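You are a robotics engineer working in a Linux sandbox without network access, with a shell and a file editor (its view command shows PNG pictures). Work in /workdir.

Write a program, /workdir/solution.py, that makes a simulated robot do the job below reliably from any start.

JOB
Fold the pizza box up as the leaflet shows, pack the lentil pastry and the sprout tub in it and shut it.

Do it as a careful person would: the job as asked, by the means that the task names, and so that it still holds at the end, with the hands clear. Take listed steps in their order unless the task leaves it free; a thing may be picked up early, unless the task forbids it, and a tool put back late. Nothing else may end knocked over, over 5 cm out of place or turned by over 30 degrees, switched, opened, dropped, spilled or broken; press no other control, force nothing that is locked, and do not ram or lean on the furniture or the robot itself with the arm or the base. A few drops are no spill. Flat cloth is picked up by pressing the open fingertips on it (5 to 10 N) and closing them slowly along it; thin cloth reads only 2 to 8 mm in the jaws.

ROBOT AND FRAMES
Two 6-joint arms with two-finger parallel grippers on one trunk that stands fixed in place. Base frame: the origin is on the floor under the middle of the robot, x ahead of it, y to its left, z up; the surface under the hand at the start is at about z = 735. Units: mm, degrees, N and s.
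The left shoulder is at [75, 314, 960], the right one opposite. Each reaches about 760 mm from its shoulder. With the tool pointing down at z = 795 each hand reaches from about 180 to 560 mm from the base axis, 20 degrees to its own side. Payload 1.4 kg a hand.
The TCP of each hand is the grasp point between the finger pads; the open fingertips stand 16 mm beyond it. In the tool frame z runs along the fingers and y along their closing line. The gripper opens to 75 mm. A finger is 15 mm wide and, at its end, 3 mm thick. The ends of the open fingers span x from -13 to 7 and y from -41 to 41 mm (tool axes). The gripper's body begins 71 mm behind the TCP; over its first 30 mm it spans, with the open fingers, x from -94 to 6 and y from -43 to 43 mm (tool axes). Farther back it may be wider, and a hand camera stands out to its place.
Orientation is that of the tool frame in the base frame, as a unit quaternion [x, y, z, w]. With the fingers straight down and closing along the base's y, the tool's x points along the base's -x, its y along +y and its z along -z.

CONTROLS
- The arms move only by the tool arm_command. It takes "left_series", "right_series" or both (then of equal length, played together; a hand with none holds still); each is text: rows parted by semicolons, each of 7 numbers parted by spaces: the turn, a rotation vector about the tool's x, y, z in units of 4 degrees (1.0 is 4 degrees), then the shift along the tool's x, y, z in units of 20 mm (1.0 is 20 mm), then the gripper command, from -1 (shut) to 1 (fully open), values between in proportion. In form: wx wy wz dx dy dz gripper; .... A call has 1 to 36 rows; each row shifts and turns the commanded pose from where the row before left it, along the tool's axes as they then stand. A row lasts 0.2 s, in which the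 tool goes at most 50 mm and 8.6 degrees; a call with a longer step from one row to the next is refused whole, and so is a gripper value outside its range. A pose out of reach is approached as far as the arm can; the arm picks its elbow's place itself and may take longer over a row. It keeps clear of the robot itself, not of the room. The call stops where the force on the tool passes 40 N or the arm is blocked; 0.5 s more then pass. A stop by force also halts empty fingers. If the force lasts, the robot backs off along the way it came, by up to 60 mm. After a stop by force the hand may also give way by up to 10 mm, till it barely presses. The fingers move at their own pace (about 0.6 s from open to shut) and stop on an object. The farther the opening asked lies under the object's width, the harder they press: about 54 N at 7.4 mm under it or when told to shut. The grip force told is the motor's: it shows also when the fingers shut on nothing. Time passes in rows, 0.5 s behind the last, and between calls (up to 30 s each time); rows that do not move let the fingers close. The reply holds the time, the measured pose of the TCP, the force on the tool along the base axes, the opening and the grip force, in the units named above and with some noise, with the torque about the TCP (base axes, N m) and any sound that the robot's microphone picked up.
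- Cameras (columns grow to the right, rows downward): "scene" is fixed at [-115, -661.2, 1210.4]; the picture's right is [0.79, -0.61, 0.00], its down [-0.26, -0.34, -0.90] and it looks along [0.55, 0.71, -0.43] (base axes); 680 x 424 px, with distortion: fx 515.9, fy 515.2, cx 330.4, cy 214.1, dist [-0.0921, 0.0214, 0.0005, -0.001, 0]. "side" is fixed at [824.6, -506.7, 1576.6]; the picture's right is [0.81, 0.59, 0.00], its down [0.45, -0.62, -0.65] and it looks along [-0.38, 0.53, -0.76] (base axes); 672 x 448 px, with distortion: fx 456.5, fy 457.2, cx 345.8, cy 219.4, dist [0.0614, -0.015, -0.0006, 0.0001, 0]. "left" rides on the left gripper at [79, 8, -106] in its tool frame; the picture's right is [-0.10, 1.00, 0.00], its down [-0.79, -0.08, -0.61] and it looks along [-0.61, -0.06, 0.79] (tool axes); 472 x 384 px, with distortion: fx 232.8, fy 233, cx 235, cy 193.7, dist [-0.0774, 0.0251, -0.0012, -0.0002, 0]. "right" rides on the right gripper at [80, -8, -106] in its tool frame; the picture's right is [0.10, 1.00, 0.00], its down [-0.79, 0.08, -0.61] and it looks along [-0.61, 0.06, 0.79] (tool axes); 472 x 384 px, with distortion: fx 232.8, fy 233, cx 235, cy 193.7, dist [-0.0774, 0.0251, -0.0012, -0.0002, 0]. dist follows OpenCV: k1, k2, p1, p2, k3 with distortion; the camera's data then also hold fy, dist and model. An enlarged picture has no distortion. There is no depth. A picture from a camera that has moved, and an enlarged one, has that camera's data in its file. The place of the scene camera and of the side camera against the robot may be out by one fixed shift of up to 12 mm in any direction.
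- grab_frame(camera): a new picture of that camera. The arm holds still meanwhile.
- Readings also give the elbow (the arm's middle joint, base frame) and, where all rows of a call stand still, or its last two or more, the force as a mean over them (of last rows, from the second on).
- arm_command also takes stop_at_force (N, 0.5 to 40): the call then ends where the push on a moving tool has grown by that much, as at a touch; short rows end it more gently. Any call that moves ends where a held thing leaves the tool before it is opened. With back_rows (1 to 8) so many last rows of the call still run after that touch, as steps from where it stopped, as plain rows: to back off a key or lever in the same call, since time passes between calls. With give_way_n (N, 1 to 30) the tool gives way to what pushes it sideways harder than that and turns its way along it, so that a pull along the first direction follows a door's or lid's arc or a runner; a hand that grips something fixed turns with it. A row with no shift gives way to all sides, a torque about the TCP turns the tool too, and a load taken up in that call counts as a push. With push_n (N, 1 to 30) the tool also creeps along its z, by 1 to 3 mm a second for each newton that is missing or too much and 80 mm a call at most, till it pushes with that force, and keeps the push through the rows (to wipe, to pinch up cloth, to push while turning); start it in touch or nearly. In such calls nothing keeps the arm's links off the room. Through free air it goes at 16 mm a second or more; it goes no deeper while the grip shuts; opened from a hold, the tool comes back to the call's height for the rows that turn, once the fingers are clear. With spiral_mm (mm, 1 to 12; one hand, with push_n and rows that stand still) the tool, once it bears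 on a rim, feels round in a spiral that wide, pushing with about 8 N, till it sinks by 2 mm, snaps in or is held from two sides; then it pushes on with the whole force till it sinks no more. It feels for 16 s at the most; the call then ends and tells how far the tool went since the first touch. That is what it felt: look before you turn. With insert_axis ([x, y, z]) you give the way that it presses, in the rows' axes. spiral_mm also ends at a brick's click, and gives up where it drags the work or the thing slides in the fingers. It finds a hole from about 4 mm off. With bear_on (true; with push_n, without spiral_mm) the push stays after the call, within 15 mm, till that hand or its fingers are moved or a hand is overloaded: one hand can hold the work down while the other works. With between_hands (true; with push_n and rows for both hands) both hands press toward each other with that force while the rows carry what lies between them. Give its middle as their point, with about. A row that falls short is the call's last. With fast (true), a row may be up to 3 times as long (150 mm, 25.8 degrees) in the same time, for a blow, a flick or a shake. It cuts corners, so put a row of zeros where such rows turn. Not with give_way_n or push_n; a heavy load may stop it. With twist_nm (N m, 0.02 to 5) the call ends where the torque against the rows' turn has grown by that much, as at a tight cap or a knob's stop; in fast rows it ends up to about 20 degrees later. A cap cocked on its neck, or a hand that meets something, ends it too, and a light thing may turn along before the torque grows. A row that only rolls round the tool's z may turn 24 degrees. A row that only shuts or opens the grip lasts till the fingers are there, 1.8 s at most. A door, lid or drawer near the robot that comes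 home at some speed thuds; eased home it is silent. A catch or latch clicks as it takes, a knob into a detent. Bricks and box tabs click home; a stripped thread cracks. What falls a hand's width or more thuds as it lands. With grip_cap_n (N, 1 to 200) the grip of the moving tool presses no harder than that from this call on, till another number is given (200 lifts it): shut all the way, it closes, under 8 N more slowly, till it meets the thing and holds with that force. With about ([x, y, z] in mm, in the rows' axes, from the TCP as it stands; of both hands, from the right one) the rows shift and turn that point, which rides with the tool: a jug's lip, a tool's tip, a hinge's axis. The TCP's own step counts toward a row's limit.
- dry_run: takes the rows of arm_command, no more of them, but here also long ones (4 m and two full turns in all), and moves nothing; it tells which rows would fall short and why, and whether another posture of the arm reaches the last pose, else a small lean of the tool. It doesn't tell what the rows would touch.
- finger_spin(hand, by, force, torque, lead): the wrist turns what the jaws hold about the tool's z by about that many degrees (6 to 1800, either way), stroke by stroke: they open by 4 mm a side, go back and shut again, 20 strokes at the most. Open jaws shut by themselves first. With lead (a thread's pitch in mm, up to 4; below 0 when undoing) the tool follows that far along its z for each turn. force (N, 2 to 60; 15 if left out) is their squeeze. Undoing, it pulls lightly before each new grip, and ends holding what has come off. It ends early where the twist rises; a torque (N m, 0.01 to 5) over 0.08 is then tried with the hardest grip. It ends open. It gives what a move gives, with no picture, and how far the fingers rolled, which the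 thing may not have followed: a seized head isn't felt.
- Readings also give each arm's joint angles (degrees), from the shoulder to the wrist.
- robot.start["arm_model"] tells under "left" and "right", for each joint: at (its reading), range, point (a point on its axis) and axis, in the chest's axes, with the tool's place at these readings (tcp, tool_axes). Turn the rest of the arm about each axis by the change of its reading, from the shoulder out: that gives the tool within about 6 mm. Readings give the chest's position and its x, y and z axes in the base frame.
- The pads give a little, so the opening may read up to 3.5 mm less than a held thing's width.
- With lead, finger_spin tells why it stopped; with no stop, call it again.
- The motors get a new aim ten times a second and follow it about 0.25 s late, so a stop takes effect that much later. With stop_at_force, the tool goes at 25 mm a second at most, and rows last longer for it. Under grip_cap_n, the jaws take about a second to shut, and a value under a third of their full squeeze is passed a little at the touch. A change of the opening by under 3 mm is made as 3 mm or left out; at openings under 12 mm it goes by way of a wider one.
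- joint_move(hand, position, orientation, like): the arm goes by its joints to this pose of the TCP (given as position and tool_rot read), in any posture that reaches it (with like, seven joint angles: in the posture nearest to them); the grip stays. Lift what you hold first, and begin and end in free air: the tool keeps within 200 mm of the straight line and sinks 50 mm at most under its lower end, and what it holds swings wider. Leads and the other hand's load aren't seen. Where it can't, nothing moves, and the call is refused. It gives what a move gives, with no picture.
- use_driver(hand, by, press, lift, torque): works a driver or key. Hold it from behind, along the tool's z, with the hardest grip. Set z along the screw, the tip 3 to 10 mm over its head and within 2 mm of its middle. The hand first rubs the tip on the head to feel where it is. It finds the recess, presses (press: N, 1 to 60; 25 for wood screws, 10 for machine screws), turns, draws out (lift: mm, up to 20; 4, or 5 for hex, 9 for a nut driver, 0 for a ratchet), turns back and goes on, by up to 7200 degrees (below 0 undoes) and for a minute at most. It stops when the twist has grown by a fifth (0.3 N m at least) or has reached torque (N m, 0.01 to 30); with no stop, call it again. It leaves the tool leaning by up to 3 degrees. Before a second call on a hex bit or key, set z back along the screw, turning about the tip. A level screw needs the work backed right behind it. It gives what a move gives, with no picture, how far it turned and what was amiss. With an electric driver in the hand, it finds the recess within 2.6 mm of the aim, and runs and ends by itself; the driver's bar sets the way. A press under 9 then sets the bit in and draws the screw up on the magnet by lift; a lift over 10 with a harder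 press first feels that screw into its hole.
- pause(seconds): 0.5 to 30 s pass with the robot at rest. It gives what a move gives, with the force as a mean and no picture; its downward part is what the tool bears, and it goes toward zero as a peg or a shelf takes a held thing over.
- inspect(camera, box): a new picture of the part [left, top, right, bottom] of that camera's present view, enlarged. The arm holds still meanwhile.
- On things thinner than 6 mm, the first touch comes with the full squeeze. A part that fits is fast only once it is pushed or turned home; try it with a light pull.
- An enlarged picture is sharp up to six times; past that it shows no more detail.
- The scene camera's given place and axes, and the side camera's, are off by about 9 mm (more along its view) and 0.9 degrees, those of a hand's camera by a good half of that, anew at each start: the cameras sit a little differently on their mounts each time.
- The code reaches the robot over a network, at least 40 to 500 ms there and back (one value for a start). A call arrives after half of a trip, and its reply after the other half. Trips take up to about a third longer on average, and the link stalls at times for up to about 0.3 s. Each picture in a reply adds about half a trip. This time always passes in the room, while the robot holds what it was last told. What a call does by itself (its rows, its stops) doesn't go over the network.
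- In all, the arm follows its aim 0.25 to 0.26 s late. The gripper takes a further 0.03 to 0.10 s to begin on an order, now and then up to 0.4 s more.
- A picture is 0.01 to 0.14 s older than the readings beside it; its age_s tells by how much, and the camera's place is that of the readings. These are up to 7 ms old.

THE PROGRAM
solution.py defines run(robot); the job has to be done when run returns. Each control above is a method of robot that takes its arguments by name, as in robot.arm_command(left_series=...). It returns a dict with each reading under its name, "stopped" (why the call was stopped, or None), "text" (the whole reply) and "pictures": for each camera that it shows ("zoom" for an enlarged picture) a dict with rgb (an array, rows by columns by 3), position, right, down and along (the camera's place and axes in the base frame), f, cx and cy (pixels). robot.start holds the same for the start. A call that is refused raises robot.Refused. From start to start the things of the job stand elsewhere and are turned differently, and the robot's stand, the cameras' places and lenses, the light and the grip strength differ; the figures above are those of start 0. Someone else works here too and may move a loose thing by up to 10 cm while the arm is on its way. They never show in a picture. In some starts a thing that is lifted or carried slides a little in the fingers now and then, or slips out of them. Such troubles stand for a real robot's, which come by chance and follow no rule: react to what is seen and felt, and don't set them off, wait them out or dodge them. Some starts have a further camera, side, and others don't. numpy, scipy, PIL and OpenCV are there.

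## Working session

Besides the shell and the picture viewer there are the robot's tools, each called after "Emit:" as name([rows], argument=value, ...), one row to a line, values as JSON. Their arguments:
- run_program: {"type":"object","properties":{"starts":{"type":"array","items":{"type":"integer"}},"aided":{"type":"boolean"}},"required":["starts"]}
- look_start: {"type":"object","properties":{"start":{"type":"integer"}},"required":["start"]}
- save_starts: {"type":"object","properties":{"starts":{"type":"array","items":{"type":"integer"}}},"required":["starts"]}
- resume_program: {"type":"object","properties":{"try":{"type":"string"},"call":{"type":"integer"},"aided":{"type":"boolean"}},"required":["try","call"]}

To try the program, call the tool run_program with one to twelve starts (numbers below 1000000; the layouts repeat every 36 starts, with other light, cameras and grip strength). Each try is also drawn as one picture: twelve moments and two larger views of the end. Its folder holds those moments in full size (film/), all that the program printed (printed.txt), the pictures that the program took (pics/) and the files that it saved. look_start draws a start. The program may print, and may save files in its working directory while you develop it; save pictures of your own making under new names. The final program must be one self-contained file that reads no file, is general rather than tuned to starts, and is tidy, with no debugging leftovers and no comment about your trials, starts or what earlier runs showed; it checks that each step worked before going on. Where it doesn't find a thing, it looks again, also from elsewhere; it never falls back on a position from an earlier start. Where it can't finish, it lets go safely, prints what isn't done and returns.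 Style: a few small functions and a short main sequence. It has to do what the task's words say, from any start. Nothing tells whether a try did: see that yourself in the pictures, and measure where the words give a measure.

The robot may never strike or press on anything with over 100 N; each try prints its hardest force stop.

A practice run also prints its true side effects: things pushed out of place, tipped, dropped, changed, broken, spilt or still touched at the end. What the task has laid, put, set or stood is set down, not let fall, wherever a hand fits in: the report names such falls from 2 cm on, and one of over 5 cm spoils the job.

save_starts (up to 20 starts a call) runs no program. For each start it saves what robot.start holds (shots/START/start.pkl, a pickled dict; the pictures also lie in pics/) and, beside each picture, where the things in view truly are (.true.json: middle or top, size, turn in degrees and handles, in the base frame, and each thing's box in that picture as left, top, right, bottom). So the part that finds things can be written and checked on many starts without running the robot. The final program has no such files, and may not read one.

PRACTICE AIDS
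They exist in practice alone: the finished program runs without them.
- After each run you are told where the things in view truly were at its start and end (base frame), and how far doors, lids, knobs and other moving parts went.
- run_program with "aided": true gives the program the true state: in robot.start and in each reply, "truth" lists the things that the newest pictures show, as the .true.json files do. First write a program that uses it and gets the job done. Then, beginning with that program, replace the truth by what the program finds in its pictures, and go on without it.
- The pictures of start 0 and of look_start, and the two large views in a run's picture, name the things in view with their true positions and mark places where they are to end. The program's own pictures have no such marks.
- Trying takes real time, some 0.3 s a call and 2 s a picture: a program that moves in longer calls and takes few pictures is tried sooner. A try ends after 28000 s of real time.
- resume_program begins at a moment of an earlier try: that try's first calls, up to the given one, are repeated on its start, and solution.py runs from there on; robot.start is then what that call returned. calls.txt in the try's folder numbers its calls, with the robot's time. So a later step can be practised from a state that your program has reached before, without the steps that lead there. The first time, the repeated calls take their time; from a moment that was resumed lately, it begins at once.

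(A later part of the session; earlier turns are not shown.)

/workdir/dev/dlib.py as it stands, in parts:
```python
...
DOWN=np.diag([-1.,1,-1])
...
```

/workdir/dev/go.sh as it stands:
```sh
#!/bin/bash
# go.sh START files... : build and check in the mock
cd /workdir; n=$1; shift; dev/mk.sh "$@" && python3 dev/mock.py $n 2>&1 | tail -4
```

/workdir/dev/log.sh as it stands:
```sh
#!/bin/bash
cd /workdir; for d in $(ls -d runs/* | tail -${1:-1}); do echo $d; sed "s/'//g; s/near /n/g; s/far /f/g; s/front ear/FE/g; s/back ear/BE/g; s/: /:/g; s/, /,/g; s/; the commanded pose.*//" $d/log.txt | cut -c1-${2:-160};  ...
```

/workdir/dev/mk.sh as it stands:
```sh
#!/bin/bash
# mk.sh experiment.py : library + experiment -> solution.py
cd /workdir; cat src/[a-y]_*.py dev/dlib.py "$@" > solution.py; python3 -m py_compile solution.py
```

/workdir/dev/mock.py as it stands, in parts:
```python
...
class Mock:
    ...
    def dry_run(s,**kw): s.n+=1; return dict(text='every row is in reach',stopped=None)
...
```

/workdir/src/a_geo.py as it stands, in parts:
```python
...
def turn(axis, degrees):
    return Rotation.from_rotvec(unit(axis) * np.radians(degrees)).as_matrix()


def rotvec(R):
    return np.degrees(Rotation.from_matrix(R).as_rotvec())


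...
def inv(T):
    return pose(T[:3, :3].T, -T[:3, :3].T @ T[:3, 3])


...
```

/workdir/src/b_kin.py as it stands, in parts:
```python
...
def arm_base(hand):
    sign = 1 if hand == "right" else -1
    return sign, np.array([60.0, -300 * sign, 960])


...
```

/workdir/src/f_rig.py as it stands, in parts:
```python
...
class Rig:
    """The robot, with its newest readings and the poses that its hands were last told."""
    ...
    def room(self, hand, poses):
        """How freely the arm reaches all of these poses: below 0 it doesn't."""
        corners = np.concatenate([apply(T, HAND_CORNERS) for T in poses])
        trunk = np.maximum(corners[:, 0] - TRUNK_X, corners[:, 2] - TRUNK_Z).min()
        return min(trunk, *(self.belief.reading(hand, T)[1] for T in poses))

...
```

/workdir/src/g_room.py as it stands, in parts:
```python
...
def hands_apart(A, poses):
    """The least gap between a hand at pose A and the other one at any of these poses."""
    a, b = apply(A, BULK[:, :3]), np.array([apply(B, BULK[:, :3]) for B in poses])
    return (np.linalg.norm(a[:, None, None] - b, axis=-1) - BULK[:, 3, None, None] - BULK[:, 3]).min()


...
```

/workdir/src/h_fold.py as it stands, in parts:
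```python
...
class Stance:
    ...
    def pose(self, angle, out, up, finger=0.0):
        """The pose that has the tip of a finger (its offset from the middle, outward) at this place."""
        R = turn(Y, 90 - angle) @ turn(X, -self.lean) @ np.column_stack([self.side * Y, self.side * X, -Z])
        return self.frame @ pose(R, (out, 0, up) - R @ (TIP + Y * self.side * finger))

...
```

```bash
cd /workdir; dev/log.sh 1 170 | grep -v -E "^(press|wall)" | sed 's/o 0.0 g [0-9.]* //'
```

```text
runs/041_start32
start [417,-25,-5,736,0] {}
   pressed left tip [ -1.2 117.4  -1.6] told [ -0.  115.   -8.1] F [ 4.7 -0.7 11.3] open 0.0  
   pressed right tip [  -0.1 -169.9   -0. ] told [   0.  -170.    -6.5] F [ 2.4 -0.2 12.1] open 0.0  
   drag 0.50 (array([-21. ,-12.1,  0.2]),array([ 7.8, 4.2,18.8])) (array([-12.6,-13.4,  0.3]),array([ 3.6, 3.7,12.9]))
   drag 1.00 (array([-14. , -5.5, -0.6]),array([ 9.2, 5.7,17.3])) (array([-8.9,-8.5, 0.7]),array([ 4.9, 3.2,15.4]))
   drag 1.00 (array([-3.9, 0.2,-1.3]),array([ 9.4, 2.2,16. ])) (array([-3.3,-2.3, 0.3]),array([ 4.9, 3.3,13.9]))
   drag 1.00 (array([-2.4, 0.9,-1.1]),array([ 8.4, 3.9,18.5])) (array([-1.2,-1.2, 0.8]),array([ 5. , 6.2,12.5]))
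dragged [382,-52,-2,737,0] {}
SAVED dragged call 50
   pressed left tip [29.4 60.3 -2.4] told [ 30.   60.  -18.2] F [ 1.6 -1.  22.9] open 0.0  
SAVED near0 call 57
   # 33 right hand out of reach,approached as fas the arm can:row 16 (row 16:the arm would meet the other arm; short by 10.0 mm and 3.0 degrees)
   # 34 right hand out of reach,approached as fas the arm can:row 1 (row 1:the arm would meet the other arm; short by 31.0 mm and 6.0 degrees)
   # 35 right hand out of reach,approached as fas the arm can:row 1 (row 1:the arm would meet the other arm; short by 33.0 mm and 6.0 degrees)
   # 36 right hand out of reach,approached as fas the arm can:row 1 (row 1:the arm would meet the other arm; short by 33.0 mm and 6.0 degrees)
```

```bash
cd /workdir; cat > dev/e21.py <<'EOF'
def run(robot):
    rig=Rig(robot); rnd=np.random.default_rng(1); out=[]
    def row(A,B):
        D=inv(A)@B; return " ".join(f"{v:.5f}" for v in (*rotvec(D[:3,:3])/4,*D[:3,3]/20,-1))
    def some(h,p):
        sg=-arm_base(h)[0]
        R=turn(X,-sg*rnd.uniform(-10,40))@turn(Y,-rnd.uniform(-20,30))@turn(Z,rnd.uniform(-110,110))@DOWN
        return pose(R,p)
    while len(out)<500:
        p=np.array([rnd.uniform(250,500),rnd.uniform(-120,130),rnd.uniform(755,800)])
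        a=rnd.uniform(-110,110); q=p+rnd.uniform(60,260)*np.array([np.sin(np.radians(a)),-np.cos(np.radians(a)),0]); q[2]=rnd.uniform(755,800)+rnd.choice([0,0,0,150])
        A,B=some('left',p),some('right',q)
        if min(rig.room('left',[A]),rig.room('right',[B]))<8 or not -15<hands_apart(A,[B])<90: continue
        r=robot.dry_run(left_series=row(rig.aim['left'],A)+';'+row(A,A),right_series=row(A,A)+';'+row(rig.aim['right'],B))
        out.append((A,B,r['text']))
    pickle.dump(out,open('pairs.pkl','wb'))
EOF
dev/go.sh 32 dev/e21.py
```

```text
mock ok 500 calls 0 s
```

Emit:
run_program(starts=[32])

```text
start 32: the program ran to its end; ended at 42 s after 500 calls; force stops 0; side effects: none; picture: runs/042_start32/film.png
truly, at the start (base frame, mm): pizza box middle [417.0, -25.0, 736.0], turned 175.0 degrees; lentil pastry middle [325.0, 228.0, 749.0], turned -87.0 degrees; pizza box inside top [417.0, -26.0, 738.0], turned 175.0 degrees; sprout tub middle [452.0, 219.0, 752.0], turned -93.0 degrees; pizza box right back ear middle [297.0, -129.0, 736.0], turned to 0.0 degrees (shut 90.0, open 0.0); pizza box right side middle [307.0, -14.0, 736.0], turned to 0.0 degrees (shut 90.0, open 0.0); pizza box back wall middle [407.0, -140.0, 736.0], turned to -0.0 degrees (shut 90.0, open 0.0); pizza box right lid wing middle [296.0, -244.0, 736.0], turned to 0.0 degrees (shut 90.0, open 0.0); pizza box right front ear middle [318.0, 102.0, 736.0], turned to -0.0 degrees (shut 90.0, open 0.0); pizza box inner wall middle [433.0, 145.0, 736.0], turned to 0.0 degrees (shut 90.0, open 0.0); pizza box lid middle [396.0, -250.0, 736.0], turned to 0.0 degrees (shut 90.0, open 0.0); pizza box front wall middle [428.0, 91.0, 736.0], turned to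 -0.0 degrees (shut 90.0, open 0.0); pizza box wall top middle [431.0, 118.0, 736.0], turned to -0.0 degrees (shut 90.0, open 0.0); pizza box left back ear middle [517.0, -150.0, 736.0], turned to 0.0 degrees (shut 90.0, open 0.0); pizza box left side middle [528.0, -35.0, 736.0], turned to 0.0 degrees (shut 90.0, open 0.0); pizza box left lid wing middle [496.0, -263.0, 736.0], turned to 0.0 degrees (shut 90.0, open 0.0)
truly, at the end (base frame, mm): pizza box middle [417.0, -25.0, 736.0], turned 175.0 degrees; lentil pastry middle [325.0, 228.0, 749.0], turned -87.0 degrees; pizza box inside top [417.0, -26.0, 738.0], turned 175.0 degrees; sprout tub middle [452.0, 219.0, 752.0], turned -93.0 degrees; pizza box right back ear middle [297.0, -129.0, 736.0], turned to 0.0 degrees (shut 90.0, open 0.0); pizza box right side middle [307.0, -14.0, 736.0], turned to 0.0 degrees (shut 90.0, open 0.0); pizza box back wall middle [407.0, -140.0, 736.0], turned to -0.0 degrees (shut 90.0, open 0.0); pizza box right lid wing middle [296.0, -244.0, 736.0], turned to 0.0 degrees (shut 90.0, open 0.0); pizza box right front ear middle [318.0, 102.0, 736.0], turned to -0.0 degrees (shut 90.0, open 0.0); pizza box inner wall middle [433.0, 145.0, 736.0], turned to 0.0 degrees (shut 90.0, open 0.0); pizza box lid middle [396.0, -250.0, 736.0], turned to 0.0 degrees (shut 90.0, open 0.0); pizza box front wall middle [428.0, 91.0, 736.0], turned to -0.0 degrees (shut 90.0, open 0.0); pizza box wall top middle [431.0, 118.0, 736.0], turned to -0.0 degrees (shut 90.0, open 0.0); pizza box left back ear middle [517.0, -150.0, 736.0], turned to 0.0 degrees (shut 90.0, open 0.0); pizza box left side middle [528.0, -35.0, 736.0], turned to 0.0 degrees (shut 90.0, open 0.0); pizza box left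 lid wing middle [496.0, -263.0, 736.0], turned to 0.0 degrees (shut 90.0, open 0.0)
truly, parts that move: pizza box right back ear turns from 90 (shut) to 0 (open) degrees: 0 at the start, 0 to 0 on the way, 0 at the end; pizza box right side turns from 90 (shut) to 0 (open) degrees: 0 at the start, 0 to 0 on the way, 0 at the end; pizza box back wall turns from 90 (shut) to 0 (open) degrees: -0 at the start, -0 to -0 on the way, -0 at the end; pizza box right lid wing turns from 90 (shut) to 0 (open) degrees: 0 at the start, 0 to 0 on the way, 0 at the end; pizza box right front ear turns from 90 (shut) to 0 (open) degrees: -0 at the start, -0 to -0 on the way, -0 at the end; pizza box inner wall turns from 90 (shut) to 0 (open) degrees: 0 at the start, 0 to 0 on the way, 0 at the end; pizza box lid turns from 90 (shut) to 0 (open) degrees: 0 at the start, 0 to 0 on the way, 0 at the end; pizza box front wall turns from 90 (shut) to 0 (open) degrees: -0 at the start, -0 to -0 on the way, -0 at the end
```

```bash
cd /workdir; ls; wc -l src/* dev/*.py dev/*.sh; cat src/a_geo.py src/b_kin.py
```

```text
__pycache__
dev
pics
runs
shots
solution.py
src
start0
    99 src/a_geo.py
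    49 src/b_kin.py
    92 src/c_belief.py
    53 src/d_vision.py
   116 src/e_fit.py
   137 src/f_rig.py
    31 src/g_room.py
    46 src/h_fold.py
   114 dev/dlib.py
    22 dev/e1.py
    23 dev/e10.py
    34 dev/e11.py
    10 dev/e12.py
    14 dev/e13.py
    16 dev/e14.py
     9 dev/e15.py
     5 dev/e16.py
     8 dev/e17.py
    11 dev/e18.py
     3 dev/e19.py
    20 dev/e2.py
     5 dev/e20.py
    16 dev/e21.py
    14 dev/e3.py
    17 dev/e4.py
    15 dev/e5.py
    19 dev/e6.py
    27 dev/e7.py
    25 dev/e8.py
    44 dev/e9.py
     9 dev/face.py
    39 dev/fkfit.py
    21 dev/geo.py
    25 dev/k1.py
    21 dev/kfit.py
    15 dev/kfit2.py
    13 dev/lay.py
    18 dev/lay2.py
    21 dev/lib0.py
    43 dev/mock.py
    10 dev/mont.py
    56 dev/p1.py
    29 dev/p2.py
    15 dev/p3.py
    26 dev/p4.py
    22 dev/p5.py
    72 dev/p6.py
    42 dev/pinch.py
    18 dev/probe.py
    29 dev/probefit.py
    13 dev/reach1.py
    18 dev/rect.py
     5 dev/st.py
     2 dev/state.py
    13 dev/summ.py
    16 dev/t1.py
    38 dev/t2.py
    29 dev/t3.py
    24 dev/t4.py
    15 dev/top.py
    76 dev/v0.py
     3 dev/go.sh
     2 dev/log.sh
     3 dev/mk.sh
  1895 total
import cv2
import numpy as np
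from scipy.ndimage import map_coordinates
from scipy.spatial.transform import Rotation

X, Y, Z = np.eye(3)
HANDS = ("left", "right")
OTHER = {"left": "right", "right": "left"}


# ---------------------------------------------------------------- geometry

def unit(v):
    v = np.asarray(v, float)
    return v / np.linalg.norm(v, axis=-1, keepdims=True)


def turn(axis, degrees):
    return Rotation.from_rotvec(unit(axis) * np.radians(degrees)).as_matrix()


def rotvec(R):
    return np.degrees(Rotation.from_matrix(R).as_rotvec())


def from_rotvec(degrees):
    return Rotation.from_rotvec(np.radians(degrees)).as_matrix()


def pose(R=np.eye(3), p=(0, 0, 0)):
    T = np.eye(4)
    T[:3, :3], T[:3, 3] = R, p
    return T


def inv(T):
    return pose(T[:3, :3].T, -T[:3, :3].T @ T[:3, 3])


def apply(T, points):
    return np.asarray(points, float) @ T[:3, :3].T + T[:3, 3]


def about(point, R):
    return pose(R, point - R @ np.asarray(point, float))


# ---------------------------------------------------------------- the blank
# Box frame: origin under the middle of the base, x to the far side wall, y to the front wall.

CARD = 2.8
SIDE_X, END_Y, EAR_Y, WALL = 86.5, 91.5, 88.3, 48.2
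WING_X, WING, LID, FLAP = 82.0, 40.0, 173.0, 39.8
NEAR, FAR = -1, 1
SIDE = {NEAR: "near", FAR: "far"}


def blank_panels():
    """name -> parent, a point on its crease, the way it extends from there, its flat outline."""
    def both(half):
        return half + [(-x, y) for x, y in half[::-1]]

    top, lid = END_Y + WALL, -END_Y - WALL
    panels = {
        "base": (None, (0, 0), Y, both([(SIDE_X, -END_Y), (SIDE_X, END_Y)])),
        "front": ("base", (0, END_Y), Y, both([(87.7, END_Y), (87.7, top)])),
        "top": ("front", (0, top), Y, both([(84.3, top), (84.3, 146.4)])),
        "inner": ("top", (0, 146.4), Y, both([(84.3, 146.4), (81.5, 191.7), (66, 191.7), (63.5, 194.3),
                                              (33, 194.3), (30.5, 191.7)])),
        "back": ("base", (0, -END_Y), -Y, both([(87.3, -END_Y), (87.3, lid)])),
        "lid": ("back", (0, lid), -Y, both([(83.3, lid), (83.3, lid - LID)])),
        "flap": ("lid", (0, lid - LID), -Y, both([(77, lid - LID), (65.5, lid - LID - FLAP)])),
    }
    for s, side in SIDE.items():
        def mirrored(outline):
            return [(s * x, y) for x, y in outline]

        edge = SIDE_X + WALL
        panels[side] = ("base", (s * SIDE_X, 0), s * X,
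                        mirrored([(SIDE_X, -EAR_Y), (edge, -EAR_Y), (edge, EAR_Y), (SIDE_X, EAR_Y)]))
        for e, end, tip in ((1, "front", 147.2), (-1, "back", 142.7)):
            outline = [(132.7, EAR_Y), (132.7, tip - 20), (122.5, tip), (90.2, tip), (90.2, EAR_Y)]
            panels[f"{side} {end} ear"] = (side, (0, e * EAR_Y), e * Y, mirrored([(x, e * y) for x, y in outline]))
        panels[f"{side} wing"] = ("lid", (s * WING_X, 0), s * X, mirrored([
            (WING_X, -305.5), (122.2, -290.7), (122.2, -189.6), (114.5, -174), (106.5, -161.5), (98.5, -153),
            (89.5, -147.3), (WING_X, -146)]))
    return panels


PANELS = blank_panels()


def panel_poses(angles):
    """Where each panel's flat outline goes, in the box frame, when the creases stand at these angles."""
    poses = {"base": np.eye(4)}
    for name, (parent, point, way, _) in PANELS.items():
        if parent:
            poses[name] = poses[parent] @ about((*point, CARD / 2), turn(np.cross(way, Z), angles.get(name, 0)))
    return poses


# ---------------------------------------------------------------- the arms' geometry

TABLE = 735.0
LIMITS = np.array([[-148, 173], [-88, 118], [2, 175], [-88, 88], [2, 178], [-118, 118]], float)
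UPPER_ARM, FOREARM, WRIST, TCP = 264.0, np.array([-60.0, 0, 245]), 74.0, np.array([44.0, 0, 166.3])
OPEN = 75.0
MOUNT = {"left": pose(turn(Z, 95.6) @ turn(X, -37.74), (79.5, 7.8, -107.4)),
         "right": pose(turn(Z, 84.4) @ turn(X, -37.74), (79.5, -7.8, -105.8))}


def arm_base(hand):
    sign = 1 if hand == "right" else -1
    return sign, np.array([60.0, -300 * sign, 960])


def arm_frames(hand, q):
    """The frames of the six joints and of the tool."""
    sign, base = arm_base(hand)
    links = [pose(turn(Z, sign * q[0]), base), pose(turn(Y, q[1]), 20 * X), pose(turn(Y, q[2]), UPPER_ARM * Z),
             pose(turn(Y, q[3]), FOREARM), pose(turn(X, sign * (q[4] - 90)), WRIST * Z),
             pose(turn(Z, sign * q[5])), pose(p=TCP)]
    for i in range(1, len(links)):
        links[i] = links[i - 1] @ links[i]
    return links


def arm_joints(hand, tool):
    """The joint angles for a tool pose, and the room (degrees) left to their limits: below 0 is out of reach."""
    sign, base = arm_base(hand)
    wrist = apply(tool, -TCP) - base
    heading = np.degrees(np.arctan2(wrist[1], wrist[0]))
    R = turn(Z, -heading) @ tool[:3, :3]
    pitch, lean, roll = np.arctan2(R[0, 2], R[2, 2]), -np.arcsin(np.clip(R[1, 2], -1, 1)), np.arctan2(R[1, 0], R[1, 1])
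    out, up = np.hypot(*wrist[:2]) - 20 - WRIST * np.sin(pitch), wrist[2] - WRIST * np.cos(pitch)
    fore = np.linalg.norm(FOREARM)
    cosine = (out ** 2 + up ** 2 - UPPER_ARM ** 2 - fore ** 2) / (2 * UPPER_ARM * fore)
    bend = np.arccos(np.clip(cosine, -1, 1))
    shoulder = np.arctan2(out, up) - np.arctan2(fore * np.sin(bend), UPPER_ARM + fore * np.cos(bend))
    elbow = bend + np.arctan2(-FOREARM[0], FOREARM[2])
    q = np.degrees([0, shoulder, elbow, pitch % (2 * np.pi) - shoulder - elbow, sign * lean, sign * roll])
    q += [sign * heading, 0, 0, 0, 90, 0]
    stretch = (0.97 - cosine) * 100
    return q, min((q - LIMITS[:, 0]).min(), (LIMITS[:, 1] - q).min(), stretch)


def tool_pose(reply, hand):
    return pose(Rotation.from_quat(reply[hand + "_tool_rot"]).as_matrix(), reply[hand + "_position"])
```

```bash
cd /workdir; cat src/c_belief.py src/f_rig.py src/g_room.py src/h_fold.py
```

```text
# ---------------------------------------------------------------- what is known, and how well

CREASES = [name for name in PANELS if name != "base"]
SLACK = np.array([1.0, 1.0, 1.0, 0.3, 0.3, 0.3])


def nudge(x):
    return pose(from_rotvec(x[3:]), x[:3])


class Belief:
    """A Kalman filter over the box, its creases, the arms' reading errors and the cameras' mounts."""

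    def __init__(self):
        spreads = {"box": [30, 30, 10], "creases": [0.05] * len(CREASES)}
        for camera in ("scene", "side"):
            spreads[camera] = [9, 9, 9, 0.8, 0.8, 0.8]
        for hand in HANDS:
            spreads[hand + " joints"] = [1.2, 1.5, 2, 3, 2, 3]
            spreads[hand + " base"] = [10, 8, 8]
            spreads[hand + " slack"] = SLACK
            spreads[hand + " mount"] = [5, 4, 5, 0.5, 0.5, 0.5]
        ends = np.cumsum([len(s) for s in spreads.values()])
        self.at = {name: np.arange(end - len(s), end) for (name, s), end in zip(spreads.items(), ends)}
        self.at.update({name: self.at["creases"][i:i + 1] for i, name in enumerate(CREASES)})
        self.x = np.zeros(ends[-1])
        self.P = np.diag(np.concatenate(list(spreads.values())) ** 2.0)

    def __getitem__(self, name):
        return self.x[self.at[name]]

    def expect(self, name, value, spread):
        """Forget what was known of this part and take it to be `value`, give or take `spread`."""
        i = self.at[name]
        self.x[i] = value
        self.P[i, :] = self.P[:, i] = 0
        self.P[i, i] = np.square(spread)

    def loosen(self, name, spread):
        i = self.at[name]
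        self.P[i, i] += np.square(spread)

    def spread(self, name):
        return np.sqrt(np.diag(self.P)[self.at[name]])

    def box(self):
        x, y, yaw = self["box"]
        return pose(turn(Z, yaw), (x, y, TABLE))

    def angles(self):
        return dict(zip(CREASES, self["creases"]))

    def tool(self, hand, read):
        """Where the tool truly is when it reads like this."""
        q = arm_joints(hand, read)[0]
        T = arm_frames(hand, q + self[hand + " joints"])[-1]
        slack = self[hand + " slack"]
        return pose(from_rotvec(slack[3:]) @ T[:3, :3], T[:3, 3] + self[hand + " base"] + slack[:3])

    def reading(self, hand, tool):
        """What the tool has to read to be truly at this pose, and the room to the joints' limits there."""
        slack = self[hand + " slack"]
        T = pose(from_rotvec(-slack[3:]) @ tool[:3, :3], tool[:3, 3] - self[hand + " base"] - slack[:3])
        q, room = arm_joints(hand, T)
        read = arm_frames(hand, q - self[hand + " joints"])[-1]
        return read, min(room, arm_joints(hand, read)[1])

    def camera(self, view):
        if view.name not in HANDS:
            return view.pose @ nudge(self[view.name])
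        return self.tool(view.name, view.pose @ inv(MOUNT[view.name])) @ self.mount(view.name)

    def mount(self, hand):
        return MOUNT[hand] @ nudge(self[hand + " mount"])

    def slopes(self, f, names):
        """The slopes of f() along the named parts of the state."""
        here = f()
        J = np.zeros((len(here), len(self.x)))
        for i in np.concatenate([self.at[name] for name in names]):
            self.x[i] += 0.01
            J[:, i] = (f() - here) / 0.01
            self.x[i] -= 0.01
        return J

    def correct(self, J, miss, noise):
        K = self.P @ J.T @ np.linalg.inv(J @ self.P @ J.T + np.eye(len(miss)) * np.square(noise))
        self.x += K @ miss
        self.P -= K @ J @ self.P
        self.P = (self.P + self.P.T) / 2


# ---------------------------------------------------------------- moving

TIP = np.array([0, 0, 16.0])
HAND_CORNERS = np.array([(0, -41, 16), (0, 41, 16), (-94, 43, -71), (-94, -43, -71), (6, 43, -71), (6, -43, -71),
                         (100, 0, -106), (-44, 0, -166), (-94, 0, -130)])
TRUNK_X, TRUNK_Z = 165, 915
CLEAR = 110


class Trouble(Exception):
    """The job can't go on."""


def between(A, B, share):
    w = rotvec(B[:3, :3] @ A[:3, :3].T)
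    return pose(from_rotvec(w * share) @ A[:3, :3], A[:3, 3] + (B[:3, 3] - A[:3, 3]) * share)


def gap(A, B):
    """How far apart two poses are: mm, degrees."""
    return np.linalg.norm(B[:3, 3] - A[:3, 3]), np.linalg.norm(rotvec(A[:3, :3].T @ B[:3, :3]))


def shifted(T, by):
    return pose(p=by) @ T


def tip_height(T, opening):
    """How far the lowest corner of the fingertips is above the table."""
    return apply(T, [(x, y * (opening / 2 + 3), TIP[2]) for x in (-6, 6) for y in (-1, 1)])[:, 2].min() - TABLE


def in_steps(start, path, step):
    """The poses of a path, no more than `step` mm and 7 degrees apart."""
    steps = []
    for A, B in zip([start] + path, path):
        mm, degrees = gap(A, B)
        count = max(1, int(np.ceil(max(mm / step, degrees / 7))))
        steps += [between(A, B, (i + 1) / count) for i in range(count)]
    return steps


class Rig:
    """The robot, with its newest readings and the poses that its hands were last told."""

    def __init__(self, robot):
        self.robot, self.now, self.belief = robot, robot.start, Belief()
        self.aim = {hand: tool_pose(self.now, hand) for hand in HANDS}
        self.opening = {hand: min(OPEN, self.now[hand + "_opening"]) for hand in HANDS}

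    def tool(self, hand):
        """The hand's true pose in the base frame."""
        return self.belief.tool(hand, tool_pose(self.now, hand))

    def told(self, hand):
        return self.belief.tool(hand, self.aim[hand])

    def force(self, hand):
        return np.array(self.now[hand + "_force"])

    def width(self, hand):
        return self.now[hand + "_opening"]

    def room(self, hand, poses):
        """How freely the arm reaches all of these poses: below 0 it doesn't."""
        corners = np.concatenate([apply(T, HAND_CORNERS) for T in poses])
        trunk = np.maximum(corners[:, 0] - TRUNK_X, corners[:, 2] - TRUNK_Z).min()
        return min(trunk, *(self.belief.reading(hand, T)[1] for T in poses))

    def row(self, hand, T, opening):
        """The row that leads to this true pose; the hand's aim goes along."""
        read = self.belief.reading(hand, T)[0]
        D, self.aim[hand], self.opening[hand] = inv(self.aim[hand]) @ read, read, np.clip(opening, 0, OPEN)
        numbers = *rotvec(D[:3, :3]) / 4, *D[:3, 3] / 20, 2 * self.opening[hand] / OPEN - 1
        return " ".join(f"{v:.5f}" for v in numbers)

    def play(self, tracks, step=30, **options):
        """Lead one or both hands through lists of (true pose, opening). Returns why they were stopped, or None."""
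        steps = {}
        for hand, track in tracks.items():
            before = [self.told(hand)] + [T for T, _ in track]
            steps[hand] = [(U, opening) for A, (B, opening) in zip(before, track) for U in in_steps(A, [B], step)]
        count = max(map(len, steps.values()))
        for first in range(0, count, 36):
            series = {hand + "_series": ";".join(self.row(hand, *track[min(i, len(track) - 1)])
                                                 for i in range(first, min(first + 36, count)))
                      for hand, track in steps.items()}
            self.now = self.robot.arm_command(**series, **options)
            if self.now["stopped"]:
                self.aim.update({hand: tool_pose(self.now, hand) for hand in tracks})
                break
        return self.now["stopped"]

    def move(self, hand, path, opening=None, **options):
        opening = self.opening[hand] if opening is None else opening
        return self.play({hand: [(T, opening) for T in path]}, **options)

    def go(self, hand, path, opening=None, step=30):
        """Move through free air and make sure that the hand arrives."""
        for _ in range(4):
            stopped = self.move(hand, path, opening, step=step)
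            mm, degrees = gap(self.tool(hand), path[-1])
            if mm < 2.2 and degrees < 1.2:
                return
            path, self.aim[hand] = path[-1:], tool_pose(self.now, hand)
        if stopped or mm > 5:
            raise Trouble(f"the {hand} hand did not get where it has to go")

    def raised(self, hand, T, height):
        """This pose, lifted till both fingertips are at the height, and drawn in as far as the arm needs."""
        T = shifted(T, Z * max(0, height - tip_height(T, OPEN)))
        tip = apply(T, TIP)
        axis = np.cross(unit((tip - arm_base(hand)[1]) * (1, 1, 0)), Z)
        leaning = [about(tip, turn(axis, degrees)) @ T for degrees in sorted(range(-30, 61, 3), key=abs)]
        return next((U for U in leaning if self.room(hand, [U]) > 6), T)

    def travel(self, hand, path, opening=None, height=CLEAR):
        """Rise, swing over by the joints to above the path's first pose, and go down along the path."""
        self.move(hand, [self.raised(hand, self.told(hand), height)])
        above = self.raised(hand, path[0], height)
        a, b = (arm_joints(hand, T)[0] for T in (self.told(hand), above))
        count = int(np.abs(b - a).max() / 6) + 1
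        swing = [arm_frames(hand, a + (b - a) * i / count)[-1] for i in range(1, count + 1)]
        swing = [shifted(T, Z * max(0, TABLE + height - 10 - apply(T, HAND_CORNERS)[:, 2].min())) for T in swing]
        self.go(hand, swing + [above, path[0]], opening, step=40)
        if path[1:]:
            self.go(hand, path[1:], step=10)

    def park(self, hand):
        self.travel(hand, [pose(np.diag([-1.0, 1, -1]), (330, -350 * arm_base(hand)[0], 930))])

    def picture(self, camera, box=None):
        if box is None:
            return View(camera, self.robot.grab_frame(camera=camera)["pictures"][camera])
        return View(camera, self.robot.inspect(camera=camera, box=[int(v) for v in box])["pictures"]["zoom"])


# ---------------------------------------------------------------- keeping clear

BULK = np.array([(-68, 17, -90, 32), (-68, -17, -90, 32), (-20, 17, -90, 32), (-20, -17, -90, 32), (-44, 0, -130, 40),
                 (-44, 0, -180, 55), (85, 0, -112, 26), (40, 0, -125, 15), (-25, 0, -50, 26), (-8, 0, -15, 16)], float)
BLADE = np.array([(x, 0, z) for z in range(8, -60, -8) for x in (6, z - 20)], float)
BOUNDS = np.array([(np.min(panel[3], 0), np.max(panel[3], 0)) for panel in PANELS.values()])


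def hands_apart(A, poses):
    """The least gap between a hand at pose A and the other one at any of these poses."""
    a, b = apply(A, BULK[:, :3]), np.array([apply(B, BULK[:, :3]) for B in poses])
    return (np.linalg.norm(a[:, None, None] - b, axis=-1) - BULK[:, 3, None, None] - BULK[:, 3]).min()


def card_distance(belief, points, names):
    """How near these panels each point lies."""
    poses, nearest = panel_poses(belief.angles()), []
    for name, (low, high) in zip(PANELS, BOUNDS):
        if name in names:
            p = apply(inv(belief.box() @ poses[name]), points)
            nearest.append(np.hypot(np.linalg.norm(p[:, :2] - np.clip(p[:, :2], low, high), axis=1), p[:, 2] - CARD / 2))
    return np.min(nearest, 0, initial=1000)


def card_gap(belief, poses, names):
    """The least gap between the shut hand, at any of these poses, and these panels."""
    parts = np.r_[np.c_[BLADE, np.full(len(BLADE), 5)], BULK[:8]]
    points = np.concatenate([apply(T, parts[:, :3]) for T in poses])
    return (card_distance(belief, points, names) - np.tile(parts[:, 3], len(poses))).min()


# ---------------------------------------------------------------- working a crease

def panel_length(name):
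    _, point, way, outline = PANELS[name]
    return ((np.array(outline) - point) @ way[:2]).max()


class Stance:
    """A hand astride a crease. Places are (out, up) from the crease; at angle 90 the fingers point straight down."""

    def __init__(self, belief, name, hand, side, along, lean):
        self.belief, self.name, self.hand, self.side, self.along, self.lean = belief, name, hand, side, along, lean
        self.locate()

    def locate(self):
        parent, point, way, _ = PANELS[self.name]
        line = np.cross(Z, way)
        crease = pose(np.column_stack([way, line, Z]), np.array([*point, CARD / 2]) + np.abs(line) * self.along)
        self.frame = self.belief.box() @ panel_poses(self.belief.angles())[parent] @ crease

    def pose(self, angle, out, up, finger=0.0):
        """The pose that has the tip of a finger (its offset from the middle, outward) at this place."""
        R = turn(Y, 90 - angle) @ turn(X, -self.lean) @ np.column_stack([self.side * Y, self.side * X, -Z])
        return self.frame @ pose(R, (out, 0, up) - R @ (TIP + Y * self.side * finger))

    def holding(self, angle, radius):
        """The pose that holds the panel by its faces, the tips this far from the crease."""
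        return self.pose(angle, radius * np.cos(np.radians(angle)), radius * np.sin(np.radians(angle)))

    def read(self, T, finger=0.0):
        """The angle of a pose and the place of its fingertip."""
        T = inv(self.frame) @ T
        out, _, up = apply(T, TIP + Y * self.side * finger)
        return 90 - np.degrees(np.arctan2(-T[2, 1] * self.side, T[0, 1] * self.side)), out, up


def best_stance(rig, name, alongs, leans, poses, hands=HANDS):
    """The stance in which the arm has most room for the poses that it has to take."""
    def merit(stance):
        room = rig.room(stance.hand, poses(stance))
        return min(room, 8) + room / 20 - abs(stance.lean) / 10 - abs(stance.along - np.mean(alongs)) / 50

    return max((Stance(rig.belief, name, hand, side, along, lean)
                for hand in hands for side in (1, -1) for along in alongs for lean in leans), key=merit)
```

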